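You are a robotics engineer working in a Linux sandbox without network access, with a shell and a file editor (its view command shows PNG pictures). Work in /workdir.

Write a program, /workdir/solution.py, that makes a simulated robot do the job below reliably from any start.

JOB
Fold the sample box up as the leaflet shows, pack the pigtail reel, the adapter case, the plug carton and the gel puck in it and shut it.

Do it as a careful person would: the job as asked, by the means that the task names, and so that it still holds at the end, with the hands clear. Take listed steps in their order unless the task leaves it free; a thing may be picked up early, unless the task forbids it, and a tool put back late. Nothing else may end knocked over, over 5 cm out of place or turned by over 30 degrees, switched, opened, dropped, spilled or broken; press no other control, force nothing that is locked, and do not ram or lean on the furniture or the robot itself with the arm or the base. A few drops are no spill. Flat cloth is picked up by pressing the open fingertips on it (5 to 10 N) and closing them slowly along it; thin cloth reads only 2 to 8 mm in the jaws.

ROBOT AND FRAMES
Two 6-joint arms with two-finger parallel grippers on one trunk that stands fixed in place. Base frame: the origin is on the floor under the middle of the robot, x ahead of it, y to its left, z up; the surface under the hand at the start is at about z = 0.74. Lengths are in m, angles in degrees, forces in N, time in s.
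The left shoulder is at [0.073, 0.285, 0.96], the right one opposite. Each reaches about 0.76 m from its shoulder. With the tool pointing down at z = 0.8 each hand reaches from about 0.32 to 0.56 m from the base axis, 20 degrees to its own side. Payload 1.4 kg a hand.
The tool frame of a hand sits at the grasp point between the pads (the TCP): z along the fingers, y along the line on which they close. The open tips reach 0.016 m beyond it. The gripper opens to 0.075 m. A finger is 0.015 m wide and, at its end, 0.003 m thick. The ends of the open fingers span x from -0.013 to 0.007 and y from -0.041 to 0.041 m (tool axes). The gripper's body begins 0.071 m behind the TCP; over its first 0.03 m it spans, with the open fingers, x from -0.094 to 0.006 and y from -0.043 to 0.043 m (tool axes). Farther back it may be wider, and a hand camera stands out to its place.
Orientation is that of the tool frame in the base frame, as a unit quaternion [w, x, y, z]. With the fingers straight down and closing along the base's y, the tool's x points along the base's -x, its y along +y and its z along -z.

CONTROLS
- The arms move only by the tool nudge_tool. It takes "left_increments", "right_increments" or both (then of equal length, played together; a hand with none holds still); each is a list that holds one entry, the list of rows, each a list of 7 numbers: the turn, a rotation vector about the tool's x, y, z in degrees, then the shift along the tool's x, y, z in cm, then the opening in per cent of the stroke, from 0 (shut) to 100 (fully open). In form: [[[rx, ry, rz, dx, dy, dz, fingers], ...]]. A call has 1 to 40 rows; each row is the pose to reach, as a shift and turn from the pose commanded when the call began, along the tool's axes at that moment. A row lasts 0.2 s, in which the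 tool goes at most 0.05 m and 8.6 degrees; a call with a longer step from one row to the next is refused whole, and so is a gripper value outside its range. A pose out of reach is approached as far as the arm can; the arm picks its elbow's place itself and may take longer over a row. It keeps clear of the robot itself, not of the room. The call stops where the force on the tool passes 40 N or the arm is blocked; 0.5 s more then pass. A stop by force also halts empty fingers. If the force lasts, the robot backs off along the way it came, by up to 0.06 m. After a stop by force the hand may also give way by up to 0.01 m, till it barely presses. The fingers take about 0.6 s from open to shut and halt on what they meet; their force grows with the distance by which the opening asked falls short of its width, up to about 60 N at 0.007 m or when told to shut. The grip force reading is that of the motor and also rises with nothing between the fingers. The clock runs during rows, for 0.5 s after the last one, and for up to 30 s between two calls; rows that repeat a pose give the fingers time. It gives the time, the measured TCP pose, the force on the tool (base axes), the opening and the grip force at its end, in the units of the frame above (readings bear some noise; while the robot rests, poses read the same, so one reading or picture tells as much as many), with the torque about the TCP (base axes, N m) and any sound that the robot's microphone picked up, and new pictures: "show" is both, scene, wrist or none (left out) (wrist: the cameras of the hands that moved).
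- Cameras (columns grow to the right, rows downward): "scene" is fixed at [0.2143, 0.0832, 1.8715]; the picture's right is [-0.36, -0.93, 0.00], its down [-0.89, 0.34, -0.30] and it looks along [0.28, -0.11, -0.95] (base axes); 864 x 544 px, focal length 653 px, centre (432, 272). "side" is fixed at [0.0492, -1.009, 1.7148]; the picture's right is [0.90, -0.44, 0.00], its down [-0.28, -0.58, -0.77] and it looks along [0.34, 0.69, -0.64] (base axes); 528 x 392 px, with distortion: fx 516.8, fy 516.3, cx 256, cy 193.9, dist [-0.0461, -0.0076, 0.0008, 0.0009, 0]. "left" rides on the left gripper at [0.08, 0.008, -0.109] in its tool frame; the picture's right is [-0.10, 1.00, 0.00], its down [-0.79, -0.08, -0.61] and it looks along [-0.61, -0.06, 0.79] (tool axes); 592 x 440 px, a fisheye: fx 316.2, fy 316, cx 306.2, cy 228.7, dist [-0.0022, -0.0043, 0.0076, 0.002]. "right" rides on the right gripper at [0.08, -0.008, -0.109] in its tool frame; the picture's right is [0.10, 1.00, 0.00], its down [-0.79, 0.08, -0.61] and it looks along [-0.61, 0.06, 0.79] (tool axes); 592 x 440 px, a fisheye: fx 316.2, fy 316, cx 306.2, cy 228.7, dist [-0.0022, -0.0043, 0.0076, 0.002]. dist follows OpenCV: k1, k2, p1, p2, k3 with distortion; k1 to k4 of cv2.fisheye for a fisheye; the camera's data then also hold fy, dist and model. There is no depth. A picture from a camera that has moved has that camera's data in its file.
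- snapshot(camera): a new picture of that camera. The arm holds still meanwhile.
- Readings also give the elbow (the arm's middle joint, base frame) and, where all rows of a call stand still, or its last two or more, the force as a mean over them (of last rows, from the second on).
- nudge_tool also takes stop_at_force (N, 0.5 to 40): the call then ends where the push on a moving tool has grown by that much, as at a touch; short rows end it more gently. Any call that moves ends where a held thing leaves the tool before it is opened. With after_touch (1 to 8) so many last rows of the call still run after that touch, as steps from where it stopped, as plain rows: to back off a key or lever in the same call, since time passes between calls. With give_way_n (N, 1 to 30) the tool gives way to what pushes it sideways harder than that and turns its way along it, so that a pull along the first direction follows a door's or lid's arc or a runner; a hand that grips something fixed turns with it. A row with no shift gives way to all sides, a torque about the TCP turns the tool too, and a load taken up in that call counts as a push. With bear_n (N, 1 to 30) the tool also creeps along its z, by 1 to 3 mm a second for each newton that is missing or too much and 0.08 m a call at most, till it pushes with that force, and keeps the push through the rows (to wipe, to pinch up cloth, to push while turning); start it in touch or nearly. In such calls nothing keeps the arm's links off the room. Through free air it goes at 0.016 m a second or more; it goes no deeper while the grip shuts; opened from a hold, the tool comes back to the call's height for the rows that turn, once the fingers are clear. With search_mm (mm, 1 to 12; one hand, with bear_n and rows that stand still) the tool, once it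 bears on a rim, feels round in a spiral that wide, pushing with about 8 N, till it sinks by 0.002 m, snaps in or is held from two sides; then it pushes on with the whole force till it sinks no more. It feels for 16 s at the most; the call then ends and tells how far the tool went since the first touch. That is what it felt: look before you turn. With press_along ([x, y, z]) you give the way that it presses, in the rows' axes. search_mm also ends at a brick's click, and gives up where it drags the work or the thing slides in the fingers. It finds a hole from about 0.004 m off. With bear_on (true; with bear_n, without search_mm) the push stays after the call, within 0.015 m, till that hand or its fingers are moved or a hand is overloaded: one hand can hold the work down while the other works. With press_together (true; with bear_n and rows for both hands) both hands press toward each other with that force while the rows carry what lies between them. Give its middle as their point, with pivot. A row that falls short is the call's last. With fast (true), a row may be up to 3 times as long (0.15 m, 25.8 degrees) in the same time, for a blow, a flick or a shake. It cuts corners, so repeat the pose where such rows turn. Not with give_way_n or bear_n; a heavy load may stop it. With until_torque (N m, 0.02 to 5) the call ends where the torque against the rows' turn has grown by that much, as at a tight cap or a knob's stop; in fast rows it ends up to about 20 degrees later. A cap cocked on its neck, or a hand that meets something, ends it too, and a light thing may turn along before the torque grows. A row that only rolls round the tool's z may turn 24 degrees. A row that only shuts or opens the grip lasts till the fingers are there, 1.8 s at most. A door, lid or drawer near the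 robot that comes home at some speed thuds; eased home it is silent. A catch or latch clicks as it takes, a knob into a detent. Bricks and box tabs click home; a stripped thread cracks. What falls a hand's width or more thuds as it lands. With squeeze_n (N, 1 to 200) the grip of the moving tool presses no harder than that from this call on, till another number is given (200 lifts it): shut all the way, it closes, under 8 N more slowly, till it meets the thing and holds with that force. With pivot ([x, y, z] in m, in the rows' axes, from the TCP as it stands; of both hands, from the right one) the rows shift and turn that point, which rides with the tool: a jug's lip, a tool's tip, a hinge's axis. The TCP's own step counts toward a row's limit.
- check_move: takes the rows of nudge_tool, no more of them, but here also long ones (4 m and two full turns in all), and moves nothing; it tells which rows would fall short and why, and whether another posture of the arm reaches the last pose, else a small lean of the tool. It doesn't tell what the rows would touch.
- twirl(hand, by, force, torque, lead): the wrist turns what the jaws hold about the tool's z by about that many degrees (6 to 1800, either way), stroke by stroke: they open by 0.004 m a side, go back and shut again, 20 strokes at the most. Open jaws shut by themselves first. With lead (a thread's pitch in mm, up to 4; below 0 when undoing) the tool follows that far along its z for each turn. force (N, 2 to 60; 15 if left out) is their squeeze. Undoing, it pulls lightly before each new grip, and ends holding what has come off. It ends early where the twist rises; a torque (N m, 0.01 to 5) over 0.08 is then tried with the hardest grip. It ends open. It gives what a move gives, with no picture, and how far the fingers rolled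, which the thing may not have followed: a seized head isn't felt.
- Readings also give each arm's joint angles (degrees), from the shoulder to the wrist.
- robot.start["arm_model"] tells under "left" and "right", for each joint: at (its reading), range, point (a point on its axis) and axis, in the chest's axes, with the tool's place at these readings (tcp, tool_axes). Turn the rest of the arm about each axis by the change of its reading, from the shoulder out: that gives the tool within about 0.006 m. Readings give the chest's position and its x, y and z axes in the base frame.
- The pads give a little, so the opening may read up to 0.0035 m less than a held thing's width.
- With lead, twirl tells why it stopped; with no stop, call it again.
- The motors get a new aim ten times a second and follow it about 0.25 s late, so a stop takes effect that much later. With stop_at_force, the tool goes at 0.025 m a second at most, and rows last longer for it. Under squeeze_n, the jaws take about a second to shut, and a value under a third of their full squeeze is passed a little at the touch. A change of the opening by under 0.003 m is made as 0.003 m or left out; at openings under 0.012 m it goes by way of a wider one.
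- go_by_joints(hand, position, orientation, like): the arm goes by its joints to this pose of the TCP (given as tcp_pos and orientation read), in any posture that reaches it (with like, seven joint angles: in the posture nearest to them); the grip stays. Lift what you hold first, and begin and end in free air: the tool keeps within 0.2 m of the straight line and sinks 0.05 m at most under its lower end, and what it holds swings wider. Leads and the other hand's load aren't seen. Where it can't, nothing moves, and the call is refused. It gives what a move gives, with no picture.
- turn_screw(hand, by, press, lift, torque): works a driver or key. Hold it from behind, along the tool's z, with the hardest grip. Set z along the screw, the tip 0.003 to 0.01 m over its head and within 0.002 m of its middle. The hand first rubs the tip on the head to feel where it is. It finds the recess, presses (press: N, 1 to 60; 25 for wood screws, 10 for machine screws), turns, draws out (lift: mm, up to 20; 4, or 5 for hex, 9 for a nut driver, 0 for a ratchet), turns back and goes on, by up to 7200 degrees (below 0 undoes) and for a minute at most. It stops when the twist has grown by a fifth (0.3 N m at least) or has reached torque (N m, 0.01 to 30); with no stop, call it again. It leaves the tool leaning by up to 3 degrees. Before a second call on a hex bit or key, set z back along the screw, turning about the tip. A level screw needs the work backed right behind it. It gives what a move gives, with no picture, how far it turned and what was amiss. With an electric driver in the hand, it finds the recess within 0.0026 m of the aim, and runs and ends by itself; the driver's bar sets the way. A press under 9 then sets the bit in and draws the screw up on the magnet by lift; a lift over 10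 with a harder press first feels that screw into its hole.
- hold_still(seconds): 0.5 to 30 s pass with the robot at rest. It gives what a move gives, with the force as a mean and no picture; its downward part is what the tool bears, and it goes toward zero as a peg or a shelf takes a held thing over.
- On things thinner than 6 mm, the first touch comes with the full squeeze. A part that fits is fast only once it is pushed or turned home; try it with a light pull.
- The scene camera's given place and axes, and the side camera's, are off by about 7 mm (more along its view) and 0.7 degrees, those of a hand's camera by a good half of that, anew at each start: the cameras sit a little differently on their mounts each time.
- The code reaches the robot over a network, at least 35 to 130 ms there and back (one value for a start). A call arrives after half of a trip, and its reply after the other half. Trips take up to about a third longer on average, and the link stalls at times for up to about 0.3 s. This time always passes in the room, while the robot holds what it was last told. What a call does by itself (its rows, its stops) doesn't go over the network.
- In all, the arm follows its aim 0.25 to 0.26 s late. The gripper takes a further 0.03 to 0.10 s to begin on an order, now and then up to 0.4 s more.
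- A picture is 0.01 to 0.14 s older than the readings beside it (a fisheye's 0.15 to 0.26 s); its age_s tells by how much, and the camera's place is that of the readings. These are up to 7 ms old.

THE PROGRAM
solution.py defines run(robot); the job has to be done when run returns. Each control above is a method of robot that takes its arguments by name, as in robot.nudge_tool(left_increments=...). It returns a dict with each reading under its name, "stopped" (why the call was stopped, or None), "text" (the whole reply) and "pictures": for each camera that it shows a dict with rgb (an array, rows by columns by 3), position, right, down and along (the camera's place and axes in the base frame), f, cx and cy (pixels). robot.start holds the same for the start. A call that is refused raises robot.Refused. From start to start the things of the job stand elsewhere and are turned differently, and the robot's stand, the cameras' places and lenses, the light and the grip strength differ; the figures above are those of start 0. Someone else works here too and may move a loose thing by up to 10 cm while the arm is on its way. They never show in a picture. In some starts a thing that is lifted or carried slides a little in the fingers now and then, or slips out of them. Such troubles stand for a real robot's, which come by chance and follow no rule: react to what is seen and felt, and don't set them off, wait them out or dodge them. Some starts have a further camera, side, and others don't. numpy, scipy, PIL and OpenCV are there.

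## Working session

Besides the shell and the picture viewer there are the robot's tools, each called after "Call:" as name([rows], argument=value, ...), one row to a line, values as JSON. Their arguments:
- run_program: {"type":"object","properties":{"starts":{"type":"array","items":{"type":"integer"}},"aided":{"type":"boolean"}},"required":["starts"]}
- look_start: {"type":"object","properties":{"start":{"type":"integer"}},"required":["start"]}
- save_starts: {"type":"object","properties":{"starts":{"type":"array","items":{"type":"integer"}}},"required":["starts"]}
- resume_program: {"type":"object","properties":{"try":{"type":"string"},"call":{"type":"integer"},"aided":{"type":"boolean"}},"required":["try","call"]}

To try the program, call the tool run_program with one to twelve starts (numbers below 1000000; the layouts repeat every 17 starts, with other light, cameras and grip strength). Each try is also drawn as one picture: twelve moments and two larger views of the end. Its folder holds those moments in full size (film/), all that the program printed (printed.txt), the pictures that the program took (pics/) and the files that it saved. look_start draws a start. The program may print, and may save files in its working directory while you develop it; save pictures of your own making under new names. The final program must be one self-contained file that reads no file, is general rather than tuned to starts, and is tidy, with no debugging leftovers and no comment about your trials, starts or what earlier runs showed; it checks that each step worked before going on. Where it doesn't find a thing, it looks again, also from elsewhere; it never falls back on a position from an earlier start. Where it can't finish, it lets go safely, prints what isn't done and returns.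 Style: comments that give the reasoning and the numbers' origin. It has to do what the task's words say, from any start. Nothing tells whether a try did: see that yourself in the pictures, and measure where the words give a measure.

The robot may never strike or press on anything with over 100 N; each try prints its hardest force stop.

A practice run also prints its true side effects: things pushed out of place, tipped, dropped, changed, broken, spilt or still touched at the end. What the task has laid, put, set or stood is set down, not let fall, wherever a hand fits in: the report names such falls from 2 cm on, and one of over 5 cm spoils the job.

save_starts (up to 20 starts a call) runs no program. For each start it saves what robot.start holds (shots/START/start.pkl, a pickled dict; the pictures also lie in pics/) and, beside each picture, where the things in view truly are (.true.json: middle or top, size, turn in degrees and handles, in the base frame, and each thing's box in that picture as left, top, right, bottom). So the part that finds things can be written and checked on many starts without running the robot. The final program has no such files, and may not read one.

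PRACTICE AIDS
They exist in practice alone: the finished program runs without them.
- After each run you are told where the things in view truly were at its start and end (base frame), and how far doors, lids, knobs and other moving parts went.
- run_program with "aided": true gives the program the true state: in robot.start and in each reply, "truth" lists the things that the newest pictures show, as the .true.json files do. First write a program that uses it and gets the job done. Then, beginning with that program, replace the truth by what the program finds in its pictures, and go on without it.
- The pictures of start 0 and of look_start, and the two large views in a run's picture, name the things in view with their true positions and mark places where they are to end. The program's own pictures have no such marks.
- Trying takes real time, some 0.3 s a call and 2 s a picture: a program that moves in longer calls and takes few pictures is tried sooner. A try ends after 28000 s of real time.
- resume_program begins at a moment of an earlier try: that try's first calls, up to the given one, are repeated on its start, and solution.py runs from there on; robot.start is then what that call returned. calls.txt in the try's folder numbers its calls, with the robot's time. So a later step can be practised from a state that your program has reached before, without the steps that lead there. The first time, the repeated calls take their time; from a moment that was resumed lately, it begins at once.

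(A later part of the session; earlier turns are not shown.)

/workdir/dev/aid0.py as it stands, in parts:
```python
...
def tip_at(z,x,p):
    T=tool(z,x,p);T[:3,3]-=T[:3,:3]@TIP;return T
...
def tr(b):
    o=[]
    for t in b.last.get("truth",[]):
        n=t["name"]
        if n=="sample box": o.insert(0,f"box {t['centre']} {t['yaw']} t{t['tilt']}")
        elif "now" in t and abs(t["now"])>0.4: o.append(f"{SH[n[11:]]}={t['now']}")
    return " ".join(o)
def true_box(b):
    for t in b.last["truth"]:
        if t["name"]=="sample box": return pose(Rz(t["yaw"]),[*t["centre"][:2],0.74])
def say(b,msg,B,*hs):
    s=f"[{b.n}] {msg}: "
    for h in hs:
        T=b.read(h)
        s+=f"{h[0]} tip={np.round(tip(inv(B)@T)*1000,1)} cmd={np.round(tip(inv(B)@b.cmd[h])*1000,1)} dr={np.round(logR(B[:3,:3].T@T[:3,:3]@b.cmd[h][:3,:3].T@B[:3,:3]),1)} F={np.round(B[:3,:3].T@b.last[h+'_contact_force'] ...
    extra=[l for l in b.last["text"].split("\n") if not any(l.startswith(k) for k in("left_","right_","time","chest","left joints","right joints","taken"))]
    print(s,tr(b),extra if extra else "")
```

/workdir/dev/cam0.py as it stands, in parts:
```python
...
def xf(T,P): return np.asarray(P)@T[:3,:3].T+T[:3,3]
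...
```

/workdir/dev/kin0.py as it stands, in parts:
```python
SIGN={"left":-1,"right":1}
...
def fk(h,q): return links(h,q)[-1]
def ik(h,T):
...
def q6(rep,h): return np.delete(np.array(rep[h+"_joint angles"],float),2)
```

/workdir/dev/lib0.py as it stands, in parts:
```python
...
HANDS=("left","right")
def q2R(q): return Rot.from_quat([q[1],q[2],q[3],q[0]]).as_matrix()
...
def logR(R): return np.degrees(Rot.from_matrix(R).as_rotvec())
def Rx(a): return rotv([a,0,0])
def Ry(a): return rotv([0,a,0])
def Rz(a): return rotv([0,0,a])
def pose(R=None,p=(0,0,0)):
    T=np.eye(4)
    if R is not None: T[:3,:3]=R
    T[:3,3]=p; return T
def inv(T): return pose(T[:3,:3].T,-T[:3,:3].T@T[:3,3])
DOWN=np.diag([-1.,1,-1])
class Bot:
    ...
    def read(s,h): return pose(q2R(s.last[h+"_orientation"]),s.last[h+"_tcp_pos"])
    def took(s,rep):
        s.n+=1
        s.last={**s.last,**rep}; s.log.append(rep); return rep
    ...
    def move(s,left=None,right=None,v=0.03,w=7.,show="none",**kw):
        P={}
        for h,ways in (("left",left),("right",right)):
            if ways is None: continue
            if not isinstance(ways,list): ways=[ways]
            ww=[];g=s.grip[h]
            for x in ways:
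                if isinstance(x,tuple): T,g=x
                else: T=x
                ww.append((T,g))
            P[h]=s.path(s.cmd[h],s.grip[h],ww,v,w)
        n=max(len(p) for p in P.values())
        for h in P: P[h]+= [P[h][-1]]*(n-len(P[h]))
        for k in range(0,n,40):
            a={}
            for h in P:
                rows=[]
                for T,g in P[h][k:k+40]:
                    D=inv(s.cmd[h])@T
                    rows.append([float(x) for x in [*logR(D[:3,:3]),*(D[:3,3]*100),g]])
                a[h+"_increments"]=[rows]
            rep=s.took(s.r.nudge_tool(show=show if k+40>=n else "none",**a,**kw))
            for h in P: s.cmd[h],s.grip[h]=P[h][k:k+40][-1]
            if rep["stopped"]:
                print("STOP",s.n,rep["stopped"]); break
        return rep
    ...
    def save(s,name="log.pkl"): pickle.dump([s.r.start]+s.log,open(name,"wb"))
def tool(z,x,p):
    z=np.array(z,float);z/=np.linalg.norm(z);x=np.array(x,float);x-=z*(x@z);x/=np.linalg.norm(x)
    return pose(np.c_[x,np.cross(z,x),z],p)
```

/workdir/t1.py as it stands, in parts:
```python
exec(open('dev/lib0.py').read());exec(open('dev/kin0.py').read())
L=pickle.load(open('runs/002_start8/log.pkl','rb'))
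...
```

Call:
run_program(starts=[8], aided=true)

```text
start 8: the program ran to its end; ended at 58 s after 32 calls; force stops 0; side effects: wb box is still touched; picture: runs/004_start8/film.png
truly, at the start (base frame, m): sample box middle [0.405, -0.031, 0.741], turned -89.0 degrees; pigtail reel middle [0.48, 0.312, 0.75], turned 4.0 degrees; sample box inside top [0.406, -0.031, 0.743], turned -89.0 degrees; adapter case middle [0.579, -0.227, 0.75], turned -121.0 degrees; plug carton middle [0.269, 0.209, 0.749], turned -17.0 degrees; gel puck middle [0.45, -0.275, 0.749], turned 174.0 degrees; sample box left front ear middle [0.302, 0.082, 0.741], turned to -0.0 degrees (shut 90.0, open 0.0); sample box left side middle [0.403, 0.083, 0.741], turned to 0.0 degrees (shut 90.0, open 0.0); sample box front wall middle [0.305, -0.032, 0.741], turned to -0.0 degrees (shut 90.0, open 0.0); sample box wall top middle [0.279, -0.032, 0.741], turned to -0.0 degrees (shut 90.0, open 0.0); sample box inner wall middle [0.254, -0.032, 0.741], turned to 0.0 degrees (shut 90.0, open 0.0); sample box left back ear middle [0.502, 0.084, 0.741], turned to 0.0 degrees (shut 90.0, open 0.0); sample box back wall middle [0.504, -0.03, 0.741], turned to -0.0 degrees (shut 90.0, open 0.0); sample box right front ear middle [0.304, -0.146, 0.741], turned to -0.0 degrees (shut 90.0, open 0.0); sample box left lid wing middle [0.6, 0.076, 0.741], turned to 0.0 degrees (shut 90.0, open 0.0); sample box right side middle [0.406, -0.145, 0.741], turned to 0.0 degrees (shut 90.0, open 0.0)
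truly, at the end (base frame, m): sample box middle [0.407, -0.036, 0.741], turned -89.0 degrees; pigtail reel middle [0.48, 0.312, 0.75], turned 4.0 degrees; sample box inside top [0.409, -0.036, 0.743], turned -89.0 degrees; adapter case middle [0.579, -0.227, 0.75], turned -121.0 degrees; plug carton middle [0.269, 0.209, 0.749], turned -17.0 degrees; gel puck middle [0.451, -0.268, 0.749], turned 173.0 degrees; sample box right side middle [0.409, -0.15, 0.742], turned to 0.8 degrees (shut 90.0, open 0.0); sample box left side middle [0.406, 0.079, 0.742], turned to 0.0 degrees (shut 90.0, open 0.0); sample box back wall middle [0.507, -0.034, 0.741], turned to 0.0 degrees (shut 90.0, open 0.0); sample box right back ear middle [0.508, -0.148, 0.742], turned to 0.0 degrees (shut 90.0, open 0.0); sample box front wall middle [0.308, -0.037, 0.742], turned to 0.0 degrees (shut 90.0, open 0.0); sample box right front ear middle [0.307, -0.151, 0.742], turned to 0.0 degrees (shut 90.0, open 0.0); sample box left back ear middle [0.504, 0.08, 0.742], turned to 0.0 degrees (shut 90.0, open 0.0); sample box left front ear middle [0.304, 0.077, 0.742], turned to 0.0 degrees (shut 90.0, open 0.0); sample box wall top middle [0.282, -0.037, 0.742], turned to -0.0 degrees (shut 90.0, open 0.0); sample box inner wall middle [0.257, -0.038, 0.742], turned to -0.0 degrees (shut 90.0, open 0.0)
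truly, parts that move: sample box left front ear turns from 90 (shut) to 0 (open) degrees: -0 at the start, -0 to -0 on the way, 0 at the end; sample box left side turns from 90 (shut) to 0 (open) degrees: 0 at the start, 0 to 0 on the way, 0 at the end; sample box front wall turns from 90 (shut) to 0 (open) degrees: -0 at the start, -0 to -0 on the way, 0 at the end; sample box wall top turns from 90 (shut) to 0 (open) degrees: -0 at the start, -0 to -0 on the way, -0 at the end; sample box inner wall turns from 90 (shut) to 0 (open) degrees: 0 at the start, 0 to 0 on the way, -0 at the end; sample box left back ear turns from 90 (shut) to 0 (open) degrees: 0 at the start, 0 to 0 on the way, 0 at the end; sample box back wall turns from 90 (shut) to 0 (open) degrees: -0 at the start, -0 to -0 on the way, 0 at the end; sample box right front ear turns from 90 (shut) to 0 (open) degrees: -0 at the start, -0 to -0 on the way, 0 at the end
741] -89.0 t0
[7] tilt 20 push 0.015 up 0.024 tip=[126.9  -6.8  10.1] F=[-0.7 -0.8 -0.9] box [0.406, -0.038, 0.741] -89.0 t0
[8] tilt 20 push 0.015 back tip=[160.1  -1.5  19.9] F=[-0.5  1.7 -1.3] box [0.406, -0.039, 0.741] -89.0 t0
[10] tilt 45 push 0.015 in tip=[134.7   6.9  -2.4] F=[ 7.9 -0.2  5. ] box [0.406, -0.039, 0.741] -89.0 t0
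[11] tilt 45 push 0.015 up 0.008 tip=[135.2   6.7  -1. ] F=[3.8 2.  0.7] box [0.406, -0.039, 0.741] -89.0 t0
[12] tilt 45 push 0.015 up 0.016 tip=[135.1   6.5   0.9] F=[ 4.5  1.9 -1.4] box [0.406, -0.039, 0.741] -89.0 t0 rs=1.2
[13] tilt 45 push 0.015 up 0.024 tip=[124.5   2.   10.9] F=[ 0.   0.9 -0.6] box [0.406, -0.039, 0.741] -89.0 t0 rs=1.0
[14] tilt 45 push 0.015 back tip=[159.3  -4.5  18.9] F=[-0.9 -0.8 -0.1] box [0.406, -0.039, 0.741] -89.0 t0 rs=1.0
[16] tilt 60 push 0.015 in tip=[123.3   3.8  -1.7] F=[2.  2.2 4.1] box [0.406, -0.039, 0.741] -89.0 t0
[17] tilt 60 push 0.015 up 0.008 tip=[121.6  -0.4   1.3] F=[ 1.   0.8 -0.9] box [0.406, -0.04, 0.741] -89.0 t0
[18] tilt 60 push 0.015 up 0.016 tip=[121.6   1.9   9.8] F=[ 0.   1.3 -0.6] box [0.406, -0.04, 0.741] -89.0 t0
[19] tilt 60 push 0.015 up 0.024 tip=[121.7   2.9  18.1] F=[ 0.4  1.4 -1.1] box [0.406, -0.04, 0.741] -89.0 t0
[20] tilt 60 push 0.015 back tip=[156.1   1.3  31.2] F=[-1.7 -1.1 -0.1] box [0.406, -0.04, 0.741] -89.0 t0
[22] tilt 45 push 0.03 in tip=[130.   12.1  -2.6] F=[10.   1.6  7.4] box [0.407, -0.035, 0.741] -89.0 t0 rs=0.8
[23] tilt 45 push 0.03 up 0.008 tip=[129.8  10.5  -1.2] F=[8.  0.7 3.1] box [0.407, -0.035, 0.741] -89.0 t0 rs=0.8
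[24] tilt 45 push 0.03 up 0.016 tip=[129.7   9.6  -0.5] F=[ 8.2  2.9 -0.3] box [0.407, -0.035, 0.741] -89.0 t0 rs=0.8
[25] tilt 45 push 0.03 up 0.024 tip=[129.1   7.3   3. ] F=[ 5.9  1.7 -2.2] box [0.407, -0.035, 0.741] -89.0 t0 rs=3.2
[26] tilt 45 push 0.03 back tip=[158.5  -4.3  20.7] F=[-1.5 -0.7  0.6] box [0.407, -0.035, 0.741] -89.0 t0 rs=1.0
[28] tilt 10 push 0.03 in tip=[128.3   1.5  -0.6] F=[ 5.  -1.3  1.8] box [0.407, -0.035, 0.741] -89.0 t0 rs=0.8
[29] tilt 10 push 0.03 up 0.008 tip=[128.6   1.2   1.6] F=[ 4.8 -0.7 -0.6] box [0.407, -0.035, 0.741] -89.0 t0 rs=2.5
[30] tilt 10 push 0.03 up 0.016 tip=[128.6   0.9   3.5] F=[ 4.   0.2 -2.2] box [0.407, -0.035, 0.741] -89.0 t0 rs=4.1
[31] tilt 10 push 0.03 up 0.024 tip=[128.9  -0.8   5.9] F=[ 2.2  0.3 -0.6] box [0.407, -0.035, 0.741] -89.0 t0 rs=1.9
[32] tilt 10 push 0.03 back tip=[158.5   3.3  22.9] F=[-0.3  1.9 -1.6] box [0.407, -0.036, 0.741] -89.0 t0 rs=0.8
```

```bash
cd /workdir; cat $(ls -d runs/*|tail -1)/printed.txt
```

```text
[2] L: l tip=[-26.1   7.6   3.1] cmd=[-30.  -0. -30.] dr=[ 0.7 -2.  -0.1] F=[-4.8 -1.7 11.8]  box [0.405, -0.036, 0.741] -89.0 t0 
[4] tilt 20 push 0.015 in tip=[133.4   2.9  -0.8] F=[ 2.6 -0.9  4.7] box [0.406, -0.038, 0.741] -89.0 t0
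[5] tilt 20 push 0.015 up 0.008 tip=[133.8   1.5   0.5] F=[ 2.3 -0.5 -0.3] box [0.406, -0.038, 0.741] -89.0 t0
[6] tilt 20 push 0.015 up 0.016 tip=[132.8  -3.3   2.8] F=[1.7 1.1 0.6] box [0.406, -0.038, 0.741] -89.0 t0
[7] tilt 20 push 0.015 up 0.024 tip=[126.9  -6.8  10.1] F=[-0.7 -0.8 -0.9] box [0.406, -0.038, 0.741] -89.0 t0
[8] tilt 20 push 0.015 back tip=[160.1  -1.5  19.9] F=[-0.5  1.7 -1.3] box [0.406, -0.039, 0.741] -89.0 t0
[10] tilt 45 push 0.015 in tip=[134.7   6.9  -2.4] F=[ 7.9 -0.2  5. ] box [0.406, -0.039, 0.741] -89.0 t0
[11] tilt 45 push 0.015 up 0.008 tip=[135.2   6.7  -1. ] F=[3.8 2.  0.7] box [0.406, -0.039, 0.741] -89.0 t0
[12] tilt 45 push 0.015 up 0.016 tip=[135.1   6.5   0.9] F=[ 4.5  1.9 -1.4] box [0.406, -0.039, 0.741] -89.0 t0 rs=1.2
[13] tilt 45 push 0.015 up 0.024 tip=[124.5   2.   10.9] F=[ 0.   0.9 -0.6] box [0.406, -0.039, 0.741] -89.0 t0 rs=1.0
[14] tilt 45 push 0.015 back tip=[159.3  -4.5  18.9] F=[-0.9 -0.8 -0.1] box [0.406, -0.039, 0.741] -89.0 t0 rs=1.0
[16] tilt 60 push 0.015 in tip=[123.3   3.8  -1.7] F=[2.  2.2 4.1] box [0.406, -0.039, 0.741] -89.0 t0
[17] tilt 60 push 0.015 up 0.008 tip=[121.6  -0.4   1.3] F=[ 1.   0.8 -0.9] box [0.406, -0.04, 0.741] -89.0 t0
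[18] tilt 60 push 0.015 up 0.016 tip=[121.6   1.9   9.8] F=[ 0.   1.3 -0.6] box [0.406, -0.04, 0.741] -89.0 t0
[19] tilt 60 push 0.015 up 0.024 tip=[121.7   2.9  18.1] F=[ 0.4  1.4 -1.1] box [0.406, -0.04, 0.741] -89.0 t0
[20] tilt 60 push 0.015 back tip=[156.1   1.3  31.2] F=[-1.7 -1.1 -0.1] box [0.406, -0.04, 0.741] -89.0 t0
[22] tilt 45 push 0.03 in tip=[130.   12.1  -2.6] F=[10.   1.6  7.4] box [0.407, -0.035, 0.741] -89.0 t0 rs=0.8
[23] tilt 45 push 0.03 up 0.008 tip=[129.8  10.5  -1.2] F=[8.  0.7 3.1] box [0.407, -0.035, 0.741] -89.0 t0 rs=0.8
[24] tilt 45 push 0.03 up 0.016 tip=[129.7   9.6  -0.5] F=[ 8.2  2.9 -0.3] box [0.407, -0.035, 0.741] -89.0 t0 rs=0.8
[25] tilt 45 push 0.03 up 0.024 tip=[129.1   7.3   3. ] F=[ 5.9  1.7 -2.2] box [0.407, -0.035, 0.741] -89.0 t0 rs=3.2
[26] tilt 45 push 0.03 back tip=[158.5  -4.3  20.7] F=[-1.5 -0.7  0.6] box [0.407, -0.035, 0.741] -89.0 t0 rs=1.0
[28] tilt 10 push 0.03 in tip=[128.3   1.5  -0.6] F=[ 5.  -1.3  1.8] box [0.407, -0.035, 0.741] -89.0 t0 rs=0.8
[29] tilt 10 push 0.03 up 0.008 tip=[128.6   1.2   1.6] F=[ 4.8 -0.7 -0.6] box [0.407, -0.035, 0.741] -89.0 t0 rs=2.5
[30] tilt 10 push 0.03 up 0.016 tip=[128.6   0.9   3.5] F=[ 4.   0.2 -2.2] box [0.407, -0.035, 0.741] -89.0 t0 rs=4.1
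[31] tilt 10 push 0.03 up 0.024 tip=[128.9  -0.8   5.9] F=[ 2.2  0.3 -0.6] box [0.407, -0.035, 0.741] -89.0 t0 rs=1.9
[32] tilt 10 push 0.03 back tip=[158.5   3.3  22.9] F=[-0.3  1.9 -1.6] box [0.407, -0.036, 0.741] -89.0 t0 rs=0.8
```

```bash
cd /workdir && cat >> dev/aid0.py <<'E'
_LOG=open("log.txt","w")
def print(*a):
    _LOG.write(" ".join(str(x) for x in a)+"\n");_LOG.flush()
def ftip(z,x,p,side,gap):
    T=tool(z,x,p);T[:3,3]-=T[:3,:3]@[0,side*(gap/2+.0015),0.016];return T
E
cat > dev/e4.py <<'E'
def run(robot):
    b=Bot(robot); B=true_box(b)
    Lz,Lx=[-.4,0,-1],[0,-1,0]
    b.move(right=(B@tip_at(Lz,Lx,[.02,0,.06]),0),left=(B@tip_at([1,0,-1],[0,-1,0],[-.16,0,.06]),30))
    b.move(right=B@tip_at(Lz,Lx,[.02,0,-.045]),v=.01,show="wrist"); say(b,f"R",B,"right"); B=true_box(b)
    for tilt,push,v in ((10,.04,.01),(25,.04,.01),(40,.03,.01),(25,.06,.01)):
        z=[np.sin(np.radians(tilt)),0,-np.cos(np.radians(tilt))];x=[0,-1,0]
        gap=.045;g=gap/.075*100
        side=-1 if tool(z,x,[0,0,0])[2,1]>0 else 1
        P=lambda X,Z:(B@ftip(z,x,[-X,0,Z],side,gap),g)
        def rep(m):
            T=inv(B)@b.read("left");p=xf(T,[0,side*(gap/2+.0015),.016])
            print(f"[{b.n}] tilt {tilt} push {push} {m} tip={np.round(p*1000,1)} F={np.round(B[:3,:3].T@b.last['left_contact_force'],1)}",tr(b))
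        b.move(left=P(.155,.03),v=.02)
        b.move(left=[P(.155,-.012),P(.135-push,-.007)],v=.005,show="wrist");rep("in")
        b.move(left=P(.135-push-.008,.035),v=v,show="wrist");rep(f"up")
        b.took(robot.snapshot(camera="right"))
        b.move(left=P(.16,.03),v=.01,show="wrist");rep("back")
        if any(t["name"]=="sample box left side" and t["now"]>8 for t in b.last["truth"]): break
    b.save()
E
./mk e4; cat > lg <<'E'
#!/bin/bash
cat $(ls -d /workdir/runs/*|tail -1)/log.txt
E
chmod +x lg
```

```text
(no output)
```

Call:
run_program(starts=[8], aided=true)

```text
start 8: the program ran to its end; ended at 47 s after 22 calls; force stops 0; side effects: wb box is still touched; picture: runs/005_start8/film.png
truly, at the start (base frame, m): sample box middle [0.405, -0.031, 0.741], turned -89.0 degrees; pigtail reel middle [0.48, 0.312, 0.75], turned 4.0 degrees; sample box inside top [0.406, -0.031, 0.743], turned -89.0 degrees; adapter case middle [0.579, -0.227, 0.75], turned -121.0 degrees; plug carton middle [0.269, 0.209, 0.749], turned -17.0 degrees; gel puck middle [0.45, -0.275, 0.749], turned 174.0 degrees; sample box left front ear middle [0.302, 0.082, 0.741], turned to -0.0 degrees (shut 90.0, open 0.0); sample box left side middle [0.403, 0.083, 0.741], turned to 0.0 degrees (shut 90.0, open 0.0); sample box front wall middle [0.305, -0.032, 0.741], turned to -0.0 degrees (shut 90.0, open 0.0); sample box wall top middle [0.279, -0.032, 0.741], turned to -0.0 degrees (shut 90.0, open 0.0); sample box inner wall middle [0.254, -0.032, 0.741], turned to 0.0 degrees (shut 90.0, open 0.0); sample box left back ear middle [0.502, 0.084, 0.741], turned to 0.0 degrees (shut 90.0, open 0.0); sample box back wall middle [0.504, -0.03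, 0.741], turned to -0.0 degrees (shut 90.0, open 0.0); sample box right front ear middle [0.304, -0.146, 0.741], turned to -0.0 degrees (shut 90.0, open 0.0); sample box left lid wing middle [0.6, 0.076, 0.741], turned to 0.0 degrees (shut 90.0, open 0.0); sample box right side middle [0.406, -0.145, 0.741], turned to 0.0 degrees (shut 90.0, open 0.0)
truly, at the end (base frame, m): sample box middle [0.405, -0.025, 0.741], turned -89.0 degrees; pigtail reel middle [0.48, 0.312, 0.75], turned 4.0 degrees; sample box inside top [0.407, -0.025, 0.743], turned -89.0 degrees; adapter case middle [0.579, -0.227, 0.75], turned -121.0 degrees; plug carton middle [0.269, 0.209, 0.749], turned -17.0 degrees; gel puck middle [0.45, -0.275, 0.749], turned 174.0 degrees; sample box left side middle [0.403, 0.089, 0.742], turned to 0.4 degrees (shut 90.0, open 0.0); sample box right side middle [0.407, -0.139, 0.742], turned to 0.0 degrees (shut 90.0, open 0.0); sample box back wall middle [0.505, -0.023, 0.741], turned to 0.0 degrees (shut 90.0, open 0.0); sample box left back ear middle [0.502, 0.09, 0.742], turned to 0.0 degrees (shut 90.0, open 0.0); sample box left front ear middle [0.302, 0.087, 0.742], turned to 0.0 degrees (shut 90.0, open 0.0); sample box front wall middle [0.306, -0.027, 0.742], turned to 0.0 degrees (shut 90.0, open 0.0); sample box right back ear middle [0.506, -0.137, 0.742], turned to 0.0 degrees (shut 90.0, open 0.0); sample box right front ear middle [0.305, -0.141, 0.742], turned to 0.0 degrees (shut 90.0, open 0.0); sample box wall top middle [0.28, -0.027, 0.742], turned to -0.0 degrees (shut 90.0, open 0.0); sample box inner wall middle [0.255, -0.027, 0.742], turned to -0.0 degrees (shut 90.0, open 0.0)
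truly, parts that move: sample box left front ear turns from 90 (shut) to 0 (open) degrees: -0 at the start, -0 to -0 on the way, 0 at the end; sample box left side turns from 90 (shut) to 0 (open) degrees: 0 at the start, 0 to 6 on the way, 0.4 at the end; sample box front wall turns from 90 (shut) to 0 (open) degrees: -0 at the start, -0 to -0 on the way, 0 at the end; sample box wall top turns from 90 (shut) to 0 (open) degrees: -0 at the start, -0 to -0 on the way, -0 at the end; sample box inner wall turns from 90 (shut) to 0 (open) degrees: 0 at the start, 0 to 0 on the way, -0 at the end; sample box left back ear turns from 90 (shut) to 0 (open) degrees: 0 at the start, 0 to 0 on the way, 0 at the end; sample box back wall turns from 90 (shut) to 0 (open) degrees: -0 at the start, -0 to -0 on the way, 0 at the end; sample box right front ear turns from 90 (shut) to 0 (open) degrees: -0 at the start, -0 to -0 on the way, 0 at the end
```

```bash
cd /workdir; ./lg
```

```text
[2] R: r tip=[20.5  7.3  0.1] cmd=[ 20.  -0. -45.] dr=[-0.3  2.4 -0.4] F=[ 7.5 -2.  18.5]  box [0.405, -0.028, 0.741] -89.0 t0 
[4] tilt 10 push 0.04 in tip=[-133.5    1.     0.2] F=[-8.3 -1.5  3.8] box [0.405, -0.027, 0.741] -89.0 t0
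[5] tilt 10 push 0.04 up tip=[-98.9  -6.4  19. ] F=[ 1.7  0.1 -0.2] box [0.405, -0.027, 0.741] -89.0 t0
[7] tilt 10 push 0.04 back tip=[-161.4   -3.3   21.7] F=[ 0.   2.4 -0.8] box [0.405, -0.026, 0.741] -89.0 t0
[9] tilt 25 push 0.04 in tip=[-133.7    5.1    0.8] F=[-10.6  -1.    6.9] box [0.405, -0.026, 0.741] -89.0 t0
[10] tilt 25 push 0.04 up tip=[-98.8  -5.8  18.2] F=[ 1.  -0.1 -0.8] box [0.405, -0.026, 0.741] -89.0 t0 ls=0.9
[12] tilt 25 push 0.04 back tip=[-162.     0.2   21.7] F=[-0.8  0.9 -0.8] box [0.405, -0.026, 0.741] -89.0 t0 ls=0.9
[14] tilt 40 push 0.03 in tip=[-134.8    6.     1.4] F=[-12.8  -1.6  12.6] box [0.405, -0.025, 0.741] -89.0 t0 ls=0.6
[15] tilt 40 push 0.03 up tip=[-134.2    6.1    6.5] F=[-8.5  2.  -2.6] box [0.405, -0.025, 0.741] -89.0 t0 ls=4.7
[17] tilt 40 push 0.03 back tip=[-161.     3.5   21.4] F=[ 0.7  1.1 -0.9] box [0.405, -0.025, 0.741] -89.0 t0 ls=0.8
[19] tilt 25 push 0.06 in tip=[-133.4    4.     0.2] F=[-13.4  -0.3   9.8] box [0.406, -0.025, 0.741] -89.0 t0
[20] tilt 25 push 0.06 up tip=[-132.7    4.2    6.8] F=[-11.9   2.   -2.2] box [0.405, -0.025, 0.741] -89.0 t0 ls=5.9
[22] tilt 25 push 0.06 back tip=[-161.2   -0.4   21.8] F=[ 0.2  1.5 -0.5] box [0.405, -0.025, 0.741] -89.0 t0
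```

```bash
cd /workdir && python3 - <<'E'
s=open('dev/lib0.py').read()
s=s.replace("""            for h in P: s.cmd[h],s.grip[h]=P[h][k:k+40][-1]
""","""            for h in P: s.cmd[h],s.grip[h]=P[h][k:k+40][-1]
            rep["cmd"]=dict(s.cmd)
""")
open('dev/lib0.py','w').write(s)
E
cat > dev/e5.py <<'E'
def run(robot):
    b=Bot(robot); B=true_box(b); rng=np.random.default_rng(1)
    b.move(left=(pose(DOWN,[.25,.35,.95]),0),right=(pose(DOWN,[.25,-.35,.95]),0))
    for h in HANDS:
        s=SIGN[h];n=0
        while n<24:
            T=pose(Rz(rng.uniform(-50,90)*s)@Ry(rng.uniform(-45,0))@Rx(rng.uniform(-30,30))@DOWN,[rng.uniform(.28,.48),-.03+rng.uniform(-.2,.05)*s,rng.uniform(.80,.90)])
            q,m=ik(h,T)
            if m<10 or xf(T,[.08,0,-.109])[2]<.82: continue
            n+=1
            b.move(**{h:T},show="wrist",v=.04,w=8)
            if n%3==0:
                for k in range(3):
                    T=fk(h,q+rng.uniform(-1.5,1.5,6));b.move(**{h:T},show="wrist")
        b.move(**{h:pose(DOWN,[.25,-.35*s,.95])})
    b.save()
E
./mk e5
```

```text
(no output)
```

Call:
run_program(starts=[8])

```text
start 8: the program crashed; ended at 0 s after 0 calls; force stops 0; side effects: none; picture: runs/006_start8/film.png
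truly, at the start (base frame, m): sample box middle [0.405, -0.031, 0.741], turned -89.0 degrees; pigtail reel middle [0.48, 0.312, 0.75], turned 4.0 degrees; sample box inside top [0.406, -0.031, 0.743], turned -89.0 degrees; adapter case middle [0.579, -0.227, 0.75], turned -121.0 degrees; plug carton middle [0.269, 0.209, 0.749], turned -17.0 degrees; gel puck middle [0.45, -0.275, 0.749], turned 174.0 degrees; sample box left front ear middle [0.302, 0.082, 0.741], turned to -0.0 degrees (shut 90.0, open 0.0); sample box left side middle [0.403, 0.083, 0.741], turned to 0.0 degrees (shut 90.0, open 0.0); sample box front wall middle [0.305, -0.032, 0.741], turned to -0.0 degrees (shut 90.0, open 0.0); sample box wall top middle [0.279, -0.032, 0.741], turned to -0.0 degrees (shut 90.0, open 0.0); sample box inner wall middle [0.254, -0.032, 0.741], turned to 0.0 degrees (shut 90.0, open 0.0); sample box left back ear middle [0.502, 0.084, 0.741], turned to 0.0 degrees (shut 90.0, open 0.0); sample box back wall middle [0.504, -0.03, 0.741], turned to -0.0 degrees (shut 90.0, open 0.0); sample box right front ear middle [0.304, -0.146, 0.741], turned to -0.0 degrees (shut 90.0, open 0.0); sample box left lid wing middle [0.6, 0.076, 0.741], turned to 0.0 degrees (shut 90.0, open 0.0); sample box right side middle [0.406, -0.145, 0.741], turned to 0.0 degrees (shut 90.0, open 0.0)
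truly, at the end (base frame, m): sample box middle [0.405, -0.031, 0.741], turned -89.0 degrees; pigtail reel middle [0.48, 0.312, 0.75], turned 4.0 degrees; sample box inside top [0.406, -0.031, 0.743], turned -89.0 degrees; adapter case middle [0.579, -0.227, 0.75], turned -121.0 degrees; plug carton middle [0.269, 0.209, 0.749], turned -17.0 degrees; gel puck middle [0.45, -0.275, 0.749], turned 174.0 degrees; sample box left front ear middle [0.302, 0.082, 0.741], turned to -0.0 degrees (shut 90.0, open 0.0); sample box left side middle [0.403, 0.083, 0.741], turned to 0.0 degrees (shut 90.0, open 0.0); sample box front wall middle [0.305, -0.032, 0.741], turned to -0.0 degrees (shut 90.0, open 0.0); sample box wall top middle [0.279, -0.032, 0.741], turned to -0.0 degrees (shut 90.0, open 0.0); sample box inner wall middle [0.254, -0.032, 0.741], turned to 0.0 degrees (shut 90.0, open 0.0); sample box left back ear middle [0.502, 0.084, 0.741], turned to 0.0 degrees (shut 90.0, open 0.0); sample box back wall middle [0.504, -0.03, 0.741], turned to -0.0 degrees (shut 90.0, open 0.0); sample box right front ear middle [0.304, -0.146, 0.741], turned to -0.0 degrees (shut 90.0, open 0.0); sample box left lid wing middle [0.6, 0.076, 0.741], turned to 0.0 degrees (shut 90.0, open 0.0); sample box right side middle [0.406, -0.145, 0.741], turned to 0.0 degrees (shut 90.0, open 0.0)
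truly, parts that move: sample box left front ear turns from 90 (shut) to 0 (open) degrees: -0 at the start, -0 to -0 on the way, -0 at the end; sample box left side turns from 90 (shut) to 0 (open) degrees: 0 at the start, 0 to 0 on the way, 0 at the end; sample box front wall turns from 90 (shut) to 0 (open) degrees: -0 at the start, -0 to -0 on the way, -0 at the end; sample box wall top turns from 90 (shut) to 0 (open) degrees: -0 at the start, -0 to -0 on the way, -0 at the end; sample box inner wall turns from 90 (shut) to 0 (open) degrees: 0 at the start, 0 to 0 on the way, 0 at the end; sample box left back ear turns from 90 (shut) to 0 (open) degrees: 0 at the start, 0 to 0 on the way, 0 at the end; sample box back wall turns from 90 (shut) to 0 (open) degrees: -0 at the start, -0 to -0 on the way, -0 at the end; sample box right front ear turns from 90 (shut) to 0 (open) degrees: -0 at the start, -0 to -0 on the way, -0 at the end
Traceback (most recent call last):
  File "solution.py", line 139, in run
    b=Bot(robot); B=true_box(b); rng=np.random.default_rng(1)
                    ~~~~~~~~^^^
  File "solution.py", line 124, in true_box
    for t in b.last["truth"]:
             ~~~~~~^^^^^^^^^
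KeyError: 'truth'
```

Call:
run_program(starts=[8], aided=true)

```text
start 8: the program ran to its end; ended at 144 s after 99 calls; force stops 0; side effects: none; picture: runs/007_start8/film.png
truly, at the start (base frame, m): sample box middle [0.405, -0.031, 0.741], turned -89.0 degrees; pigtail reel middle [0.48, 0.312, 0.75], turned 4.0 degrees; sample box inside top [0.406, -0.031, 0.743], turned -89.0 degrees; adapter case middle [0.579, -0.227, 0.75], turned -121.0 degrees; plug carton middle [0.269, 0.209, 0.749], turned -17.0 degrees; gel puck middle [0.45, -0.275, 0.749], turned 174.0 degrees; sample box left front ear middle [0.302, 0.082, 0.741], turned to -0.0 degrees (shut 90.0, open 0.0); sample box left side middle [0.403, 0.083, 0.741], turned to 0.0 degrees (shut 90.0, open 0.0); sample box front wall middle [0.305, -0.032, 0.741], turned to -0.0 degrees (shut 90.0, open 0.0); sample box wall top middle [0.279, -0.032, 0.741], turned to -0.0 degrees (shut 90.0, open 0.0); sample box inner wall middle [0.254, -0.032, 0.741], turned to 0.0 degrees (shut 90.0, open 0.0); sample box left back ear middle [0.502, 0.084, 0.741], turned to 0.0 degrees (shut 90.0, open 0.0); sample box back wall middle [0.504, -0.03, 0.741], turned to -0.0 degrees (shut 90.0, open 0.0); sample box right front ear middle [0.304, -0.146, 0.741], turned to -0.0 degrees (shut 90.0, open 0.0); sample box left lid wing middle [0.6, 0.076, 0.741], turned to 0.0 degrees (shut 90.0, open 0.0); sample box right side middle [0.406, -0.145, 0.741], turned to 0.0 degrees (shut 90.0, open 0.0)
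truly, at the end (base frame, m): sample box middle [0.405, -0.031, 0.741], turned -89.0 degrees; pigtail reel middle [0.48, 0.312, 0.75], turned 4.0 degrees; sample box inside top [0.406, -0.031, 0.743], turned -89.0 degrees; adapter case middle [0.579, -0.227, 0.75], turned -121.0 degrees; plug carton middle [0.269, 0.209, 0.749], turned -17.0 degrees; gel puck middle [0.45, -0.275, 0.749], turned 174.0 degrees; sample box right front ear middle [0.304, -0.146, 0.741], turned to -0.0 degrees (shut 90.0, open 0.0); sample box right side middle [0.406, -0.145, 0.741], turned to 0.0 degrees (shut 90.0, open 0.0); sample box left front ear middle [0.302, 0.082, 0.741], turned to -0.0 degrees (shut 90.0, open 0.0); sample box left side middle [0.403, 0.083, 0.741], turned to 0.0 degrees (shut 90.0, open 0.0); sample box inner wall middle [0.254, -0.032, 0.741], turned to 0.0 degrees (shut 90.0, open 0.0); sample box wall top middle [0.279, -0.032, 0.741], turned to -0.0 degrees (shut 90.0, open 0.0); sample box front wall middle [0.305, -0.032, 0.741], turned to -0.0 degrees (shut 90.0, open 0.0); sample box right back ear middle [0.504, -0.143, 0.741], turned to 0.0 degrees (shut 90.0, open 0.0); sample box left back ear middle [0.502, 0.084, 0.741], turned to 0.0 degrees (shut 90.0, open 0.0); sample box back wall middle [0.504, -0.03, 0.741], turned to -0.0 degrees (shut 90.0, open 0.0)
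truly, parts that move: sample box left front ear turns from 90 (shut) to 0 (open) degrees: -0 at the start, -0 to -0 on the way, -0 at the end; sample box left side turns from 90 (shut) to 0 (open) degrees: 0 at the start, 0 to 0 on the way, 0 at the end; sample box front wall turns from 90 (shut) to 0 (open) degrees: -0 at the start, -0 to -0 on the way, -0 at the end; sample box wall top turns from 90 (shut) to 0 (open) degrees: -0 at the start, -0 to -0 on the way, -0 at the end; sample box inner wall turns from 90 (shut) to 0 (open) degrees: 0 at the start, 0 to 0 on the way, 0 at the end; sample box left back ear turns from 90 (shut) to 0 (open) degrees: 0 at the start, 0 to 0 on the way, 0 at the end; sample box back wall turns from 90 (shut) to 0 (open) degrees: -0 at the start, -0 to -0 on the way, -0 at the end; sample box right front ear turns from 90 (shut) to 0 (open) degrees: -0 at the start, -0 to -0 on the way, -0 at the end
```

```bash
cd /workdir; ./lg; cat > t2.py <<'E'
exec(open('dev/lib0.py').read());exec(open('dev/kin0.py').read())
import glob
L=pickle.load(open(sorted(glob.glob('runs/*'))[-1]+'/log.pkl','rb'))
def jac(h,q):
    T=fk(h,q);J=np.zeros((6,6))
    for i in range(6):
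        d=np.zeros(6);d[i]=.01;U=fk(h,q+d)
        J[:3,i]=(U[:3,3]-T[:3,3])/np.radians(.01);J[3:,i]=logR(U[:3,:3]@T[:3,:3].T)/.01
    return J
for h in HANDS:
    E=[];TAU=[];D=[];prev=None;pq=None
    for r in L[1:]:
        q=ik(h,pose(q2R(r[h+'_orientation']),r[h+'_tcp_pos']))[0];q=q6(r,h);qc=ik(h,r['cmd'][h])[0]
        if prev is not None and np.abs(qc-prev).max()>1e-6:
            tau=-jac(h,q).T@np.r_[r[h+'_contact_force'],r[h+'_wrist_torque']]
            E.append(qc-q);TAU.append(tau);D.append(q-pq)
        prev=qc;pq=q
    E=np.array(E);TAU=np.array(TAU);D=np.array(D)
    print(h)
    for j in range(6):
        A=np.c_[np.radians(E[:,j]),np.ones(len(E))];c=np.linalg.lstsq(A,TAU[:,j],rcond=None)[0]
        print(j+1,'kp',c,'res',np.std(TAU[:,j]-A@c).round(3),' e+ %.2f±%.2f e- %.2f±%.2f'%(E[D[:,j]>.3,j].mean(),E[D[:,j]>.3,j].std(),E[D[:,j]<-.3,j].mean(),E[D[:,j]<-.3,j].std()))
    if h=='right':
        for e,d in list(zip(E,D))[:22]: print(np.round(e,1),np.round(d,1))
E
python3 t2.py
```

```text
left
1 kp [-0.5952 -0.0601] res 0.237  e+ 0.43±0.14 e- -0.38±0.19
2 kp [-1.5401 -0.0498] res 0.314  e+ 1.10±0.31 e- -1.03±0.59
3 kp [23.7667  0.0464] res 0.343  e+ 0.47±0.74 e- -1.28±0.42
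4 kp [-4.5851 -0.0762] res 0.306  e+ 1.72±1.32 e- -1.12±1.98
5 kp [-0.1154  0.0252] res 0.091  e+ 1.64±1.11 e- -1.31±0.65
6 kp [ 0.9408 -0.0062] res 0.044  e+ 1.50±1.27 e- -1.65±1.06
right
1 kp [2.6252 0.0413] res 0.195  e+ 0.45±0.23 e- -0.42±0.22
2 kp [-1.2315 -0.1397] res 0.216  e+ 1.26±0.27 e- -0.66±1.02
3 kp [20.2633 -0.0392] res 0.279  e+ 0.24±0.90 e- -1.17±0.51
4 kp [-5.3968 -0.0683] res 0.233  e+ 1.50±1.28 e- -0.66±1.35
5 kp [ 0.7011 -0.0104] res 0.077  e+ 1.36±0.70 e- -1.70±0.88
6 kp [0.87   0.0089] res 0.041  e+ 1.47±1.18 e- -1.68±1.07
[ 0.5  0.7  0.3 -2.1  1.9 -0.7] [ 47.   -4.7  16.9 -28.9  15.9   4.6]
[-0.3  1.3 -1.2  2.4 -1.2 -1. ] [-15.2  45.3 -37.4  -0.2  -7.2 -12.3]
[ 0.4 -1.5  1.2 -1.4  1.   3.3] [  9.8 -15.7  14.8  -7.1   0.6  55.8]
[ 0.3 -1.5  0.8 -1.3  0.2  0.5] [ 1.5 -0.1  1.4 -1.5  0.4  2.9]
[-0.3 -1.8 -0.5  1.   0.8  0.6] [-0.4 -0.3  0.   0.4  0.2  0. ]
[-0.2 -1.7 -0.8 -1.1  0.8 -0.6] [-1.8 -0.7 -0.3 -0.3  1.  -0.5]
[-0.5 -1.6  1.3 -2.  -3.3 -1.6] [ -7.8 -18.1  17.5  -5.2 -13.5  -5.7]
[-0.3  1.5 -1.6  3.2 -1.8 -3.7] [-15.7  28.1 -29.6  10.6 -37.1 -80.4]
[ 0.3  0.9 -1.3  3.   2.2  3.5] [ 32.9 -10.3  15.2 -11.5  66.8 100.9]
[-0.2  1.  -1.4  1.3  0.7  0.2] [-0.3  0.8 -0.6  3.   1.6  2.7]
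[-0.3  0.1 -0.9  0.1  0.6 -0.5] [ 0.   0.  -0.2  0.3  0.  -0.1]
[ 0.5 -1.2  0.6  0.5  1.1  0.9] [ 1.1  0.  -0.1  0.2  0.8  0.5]
[-0.5  1.4 -1.4  3.4 -1.9  0.5] [ -7.7   4.3 -12.5  11.4  -4.5   0.5]
[-0.9 -1.6  1.4 -2.1 -1.7 -2.7] [ -7.3 -20.6  21.   -7.5  -5.6 -13.5]
[ 0.5  1.2 -1.3  0.5  1.3  1.5] [  2.3  24.5 -11.9  -2.5   1.4   4.1]
[ 0.4  0.9 -0.6  1.   0.6  0.3] [ 0.   0.7 -1.   1.   0.4  0.6]
[ 0.6  0.4 -0.8 -1.2  1.1  1.2] [ 0.8  0.  -0.2  0.1  1.1  1.1]
[ 0.2 -0.2  0.5 -0.7 -0.7 -0.3] [-0.1  0.   0.  -0.7  0.   0.2]
[ 0.7 -1.2  0.4 -2.5 -2.3 -1.4] [  4.5 -13.   34.5 -44.6 -34.3 -24.2]
[ 0.5  1.7 -1.1  2.4  2.5  2.6] [ 10.8  14.5 -24.2   1.9  33.4  34.3]
[-0.3 -1.2 -1.3  2.5 -1.  -3.2] [-19.1  -8.6  -5.4  31.  -25.3 -76.1]
[-0.3 -1.5 -0.9  0.  -0.8 -0.5] [-0.7  0.  -0.3  1.5 -0.9 -2.9]
```

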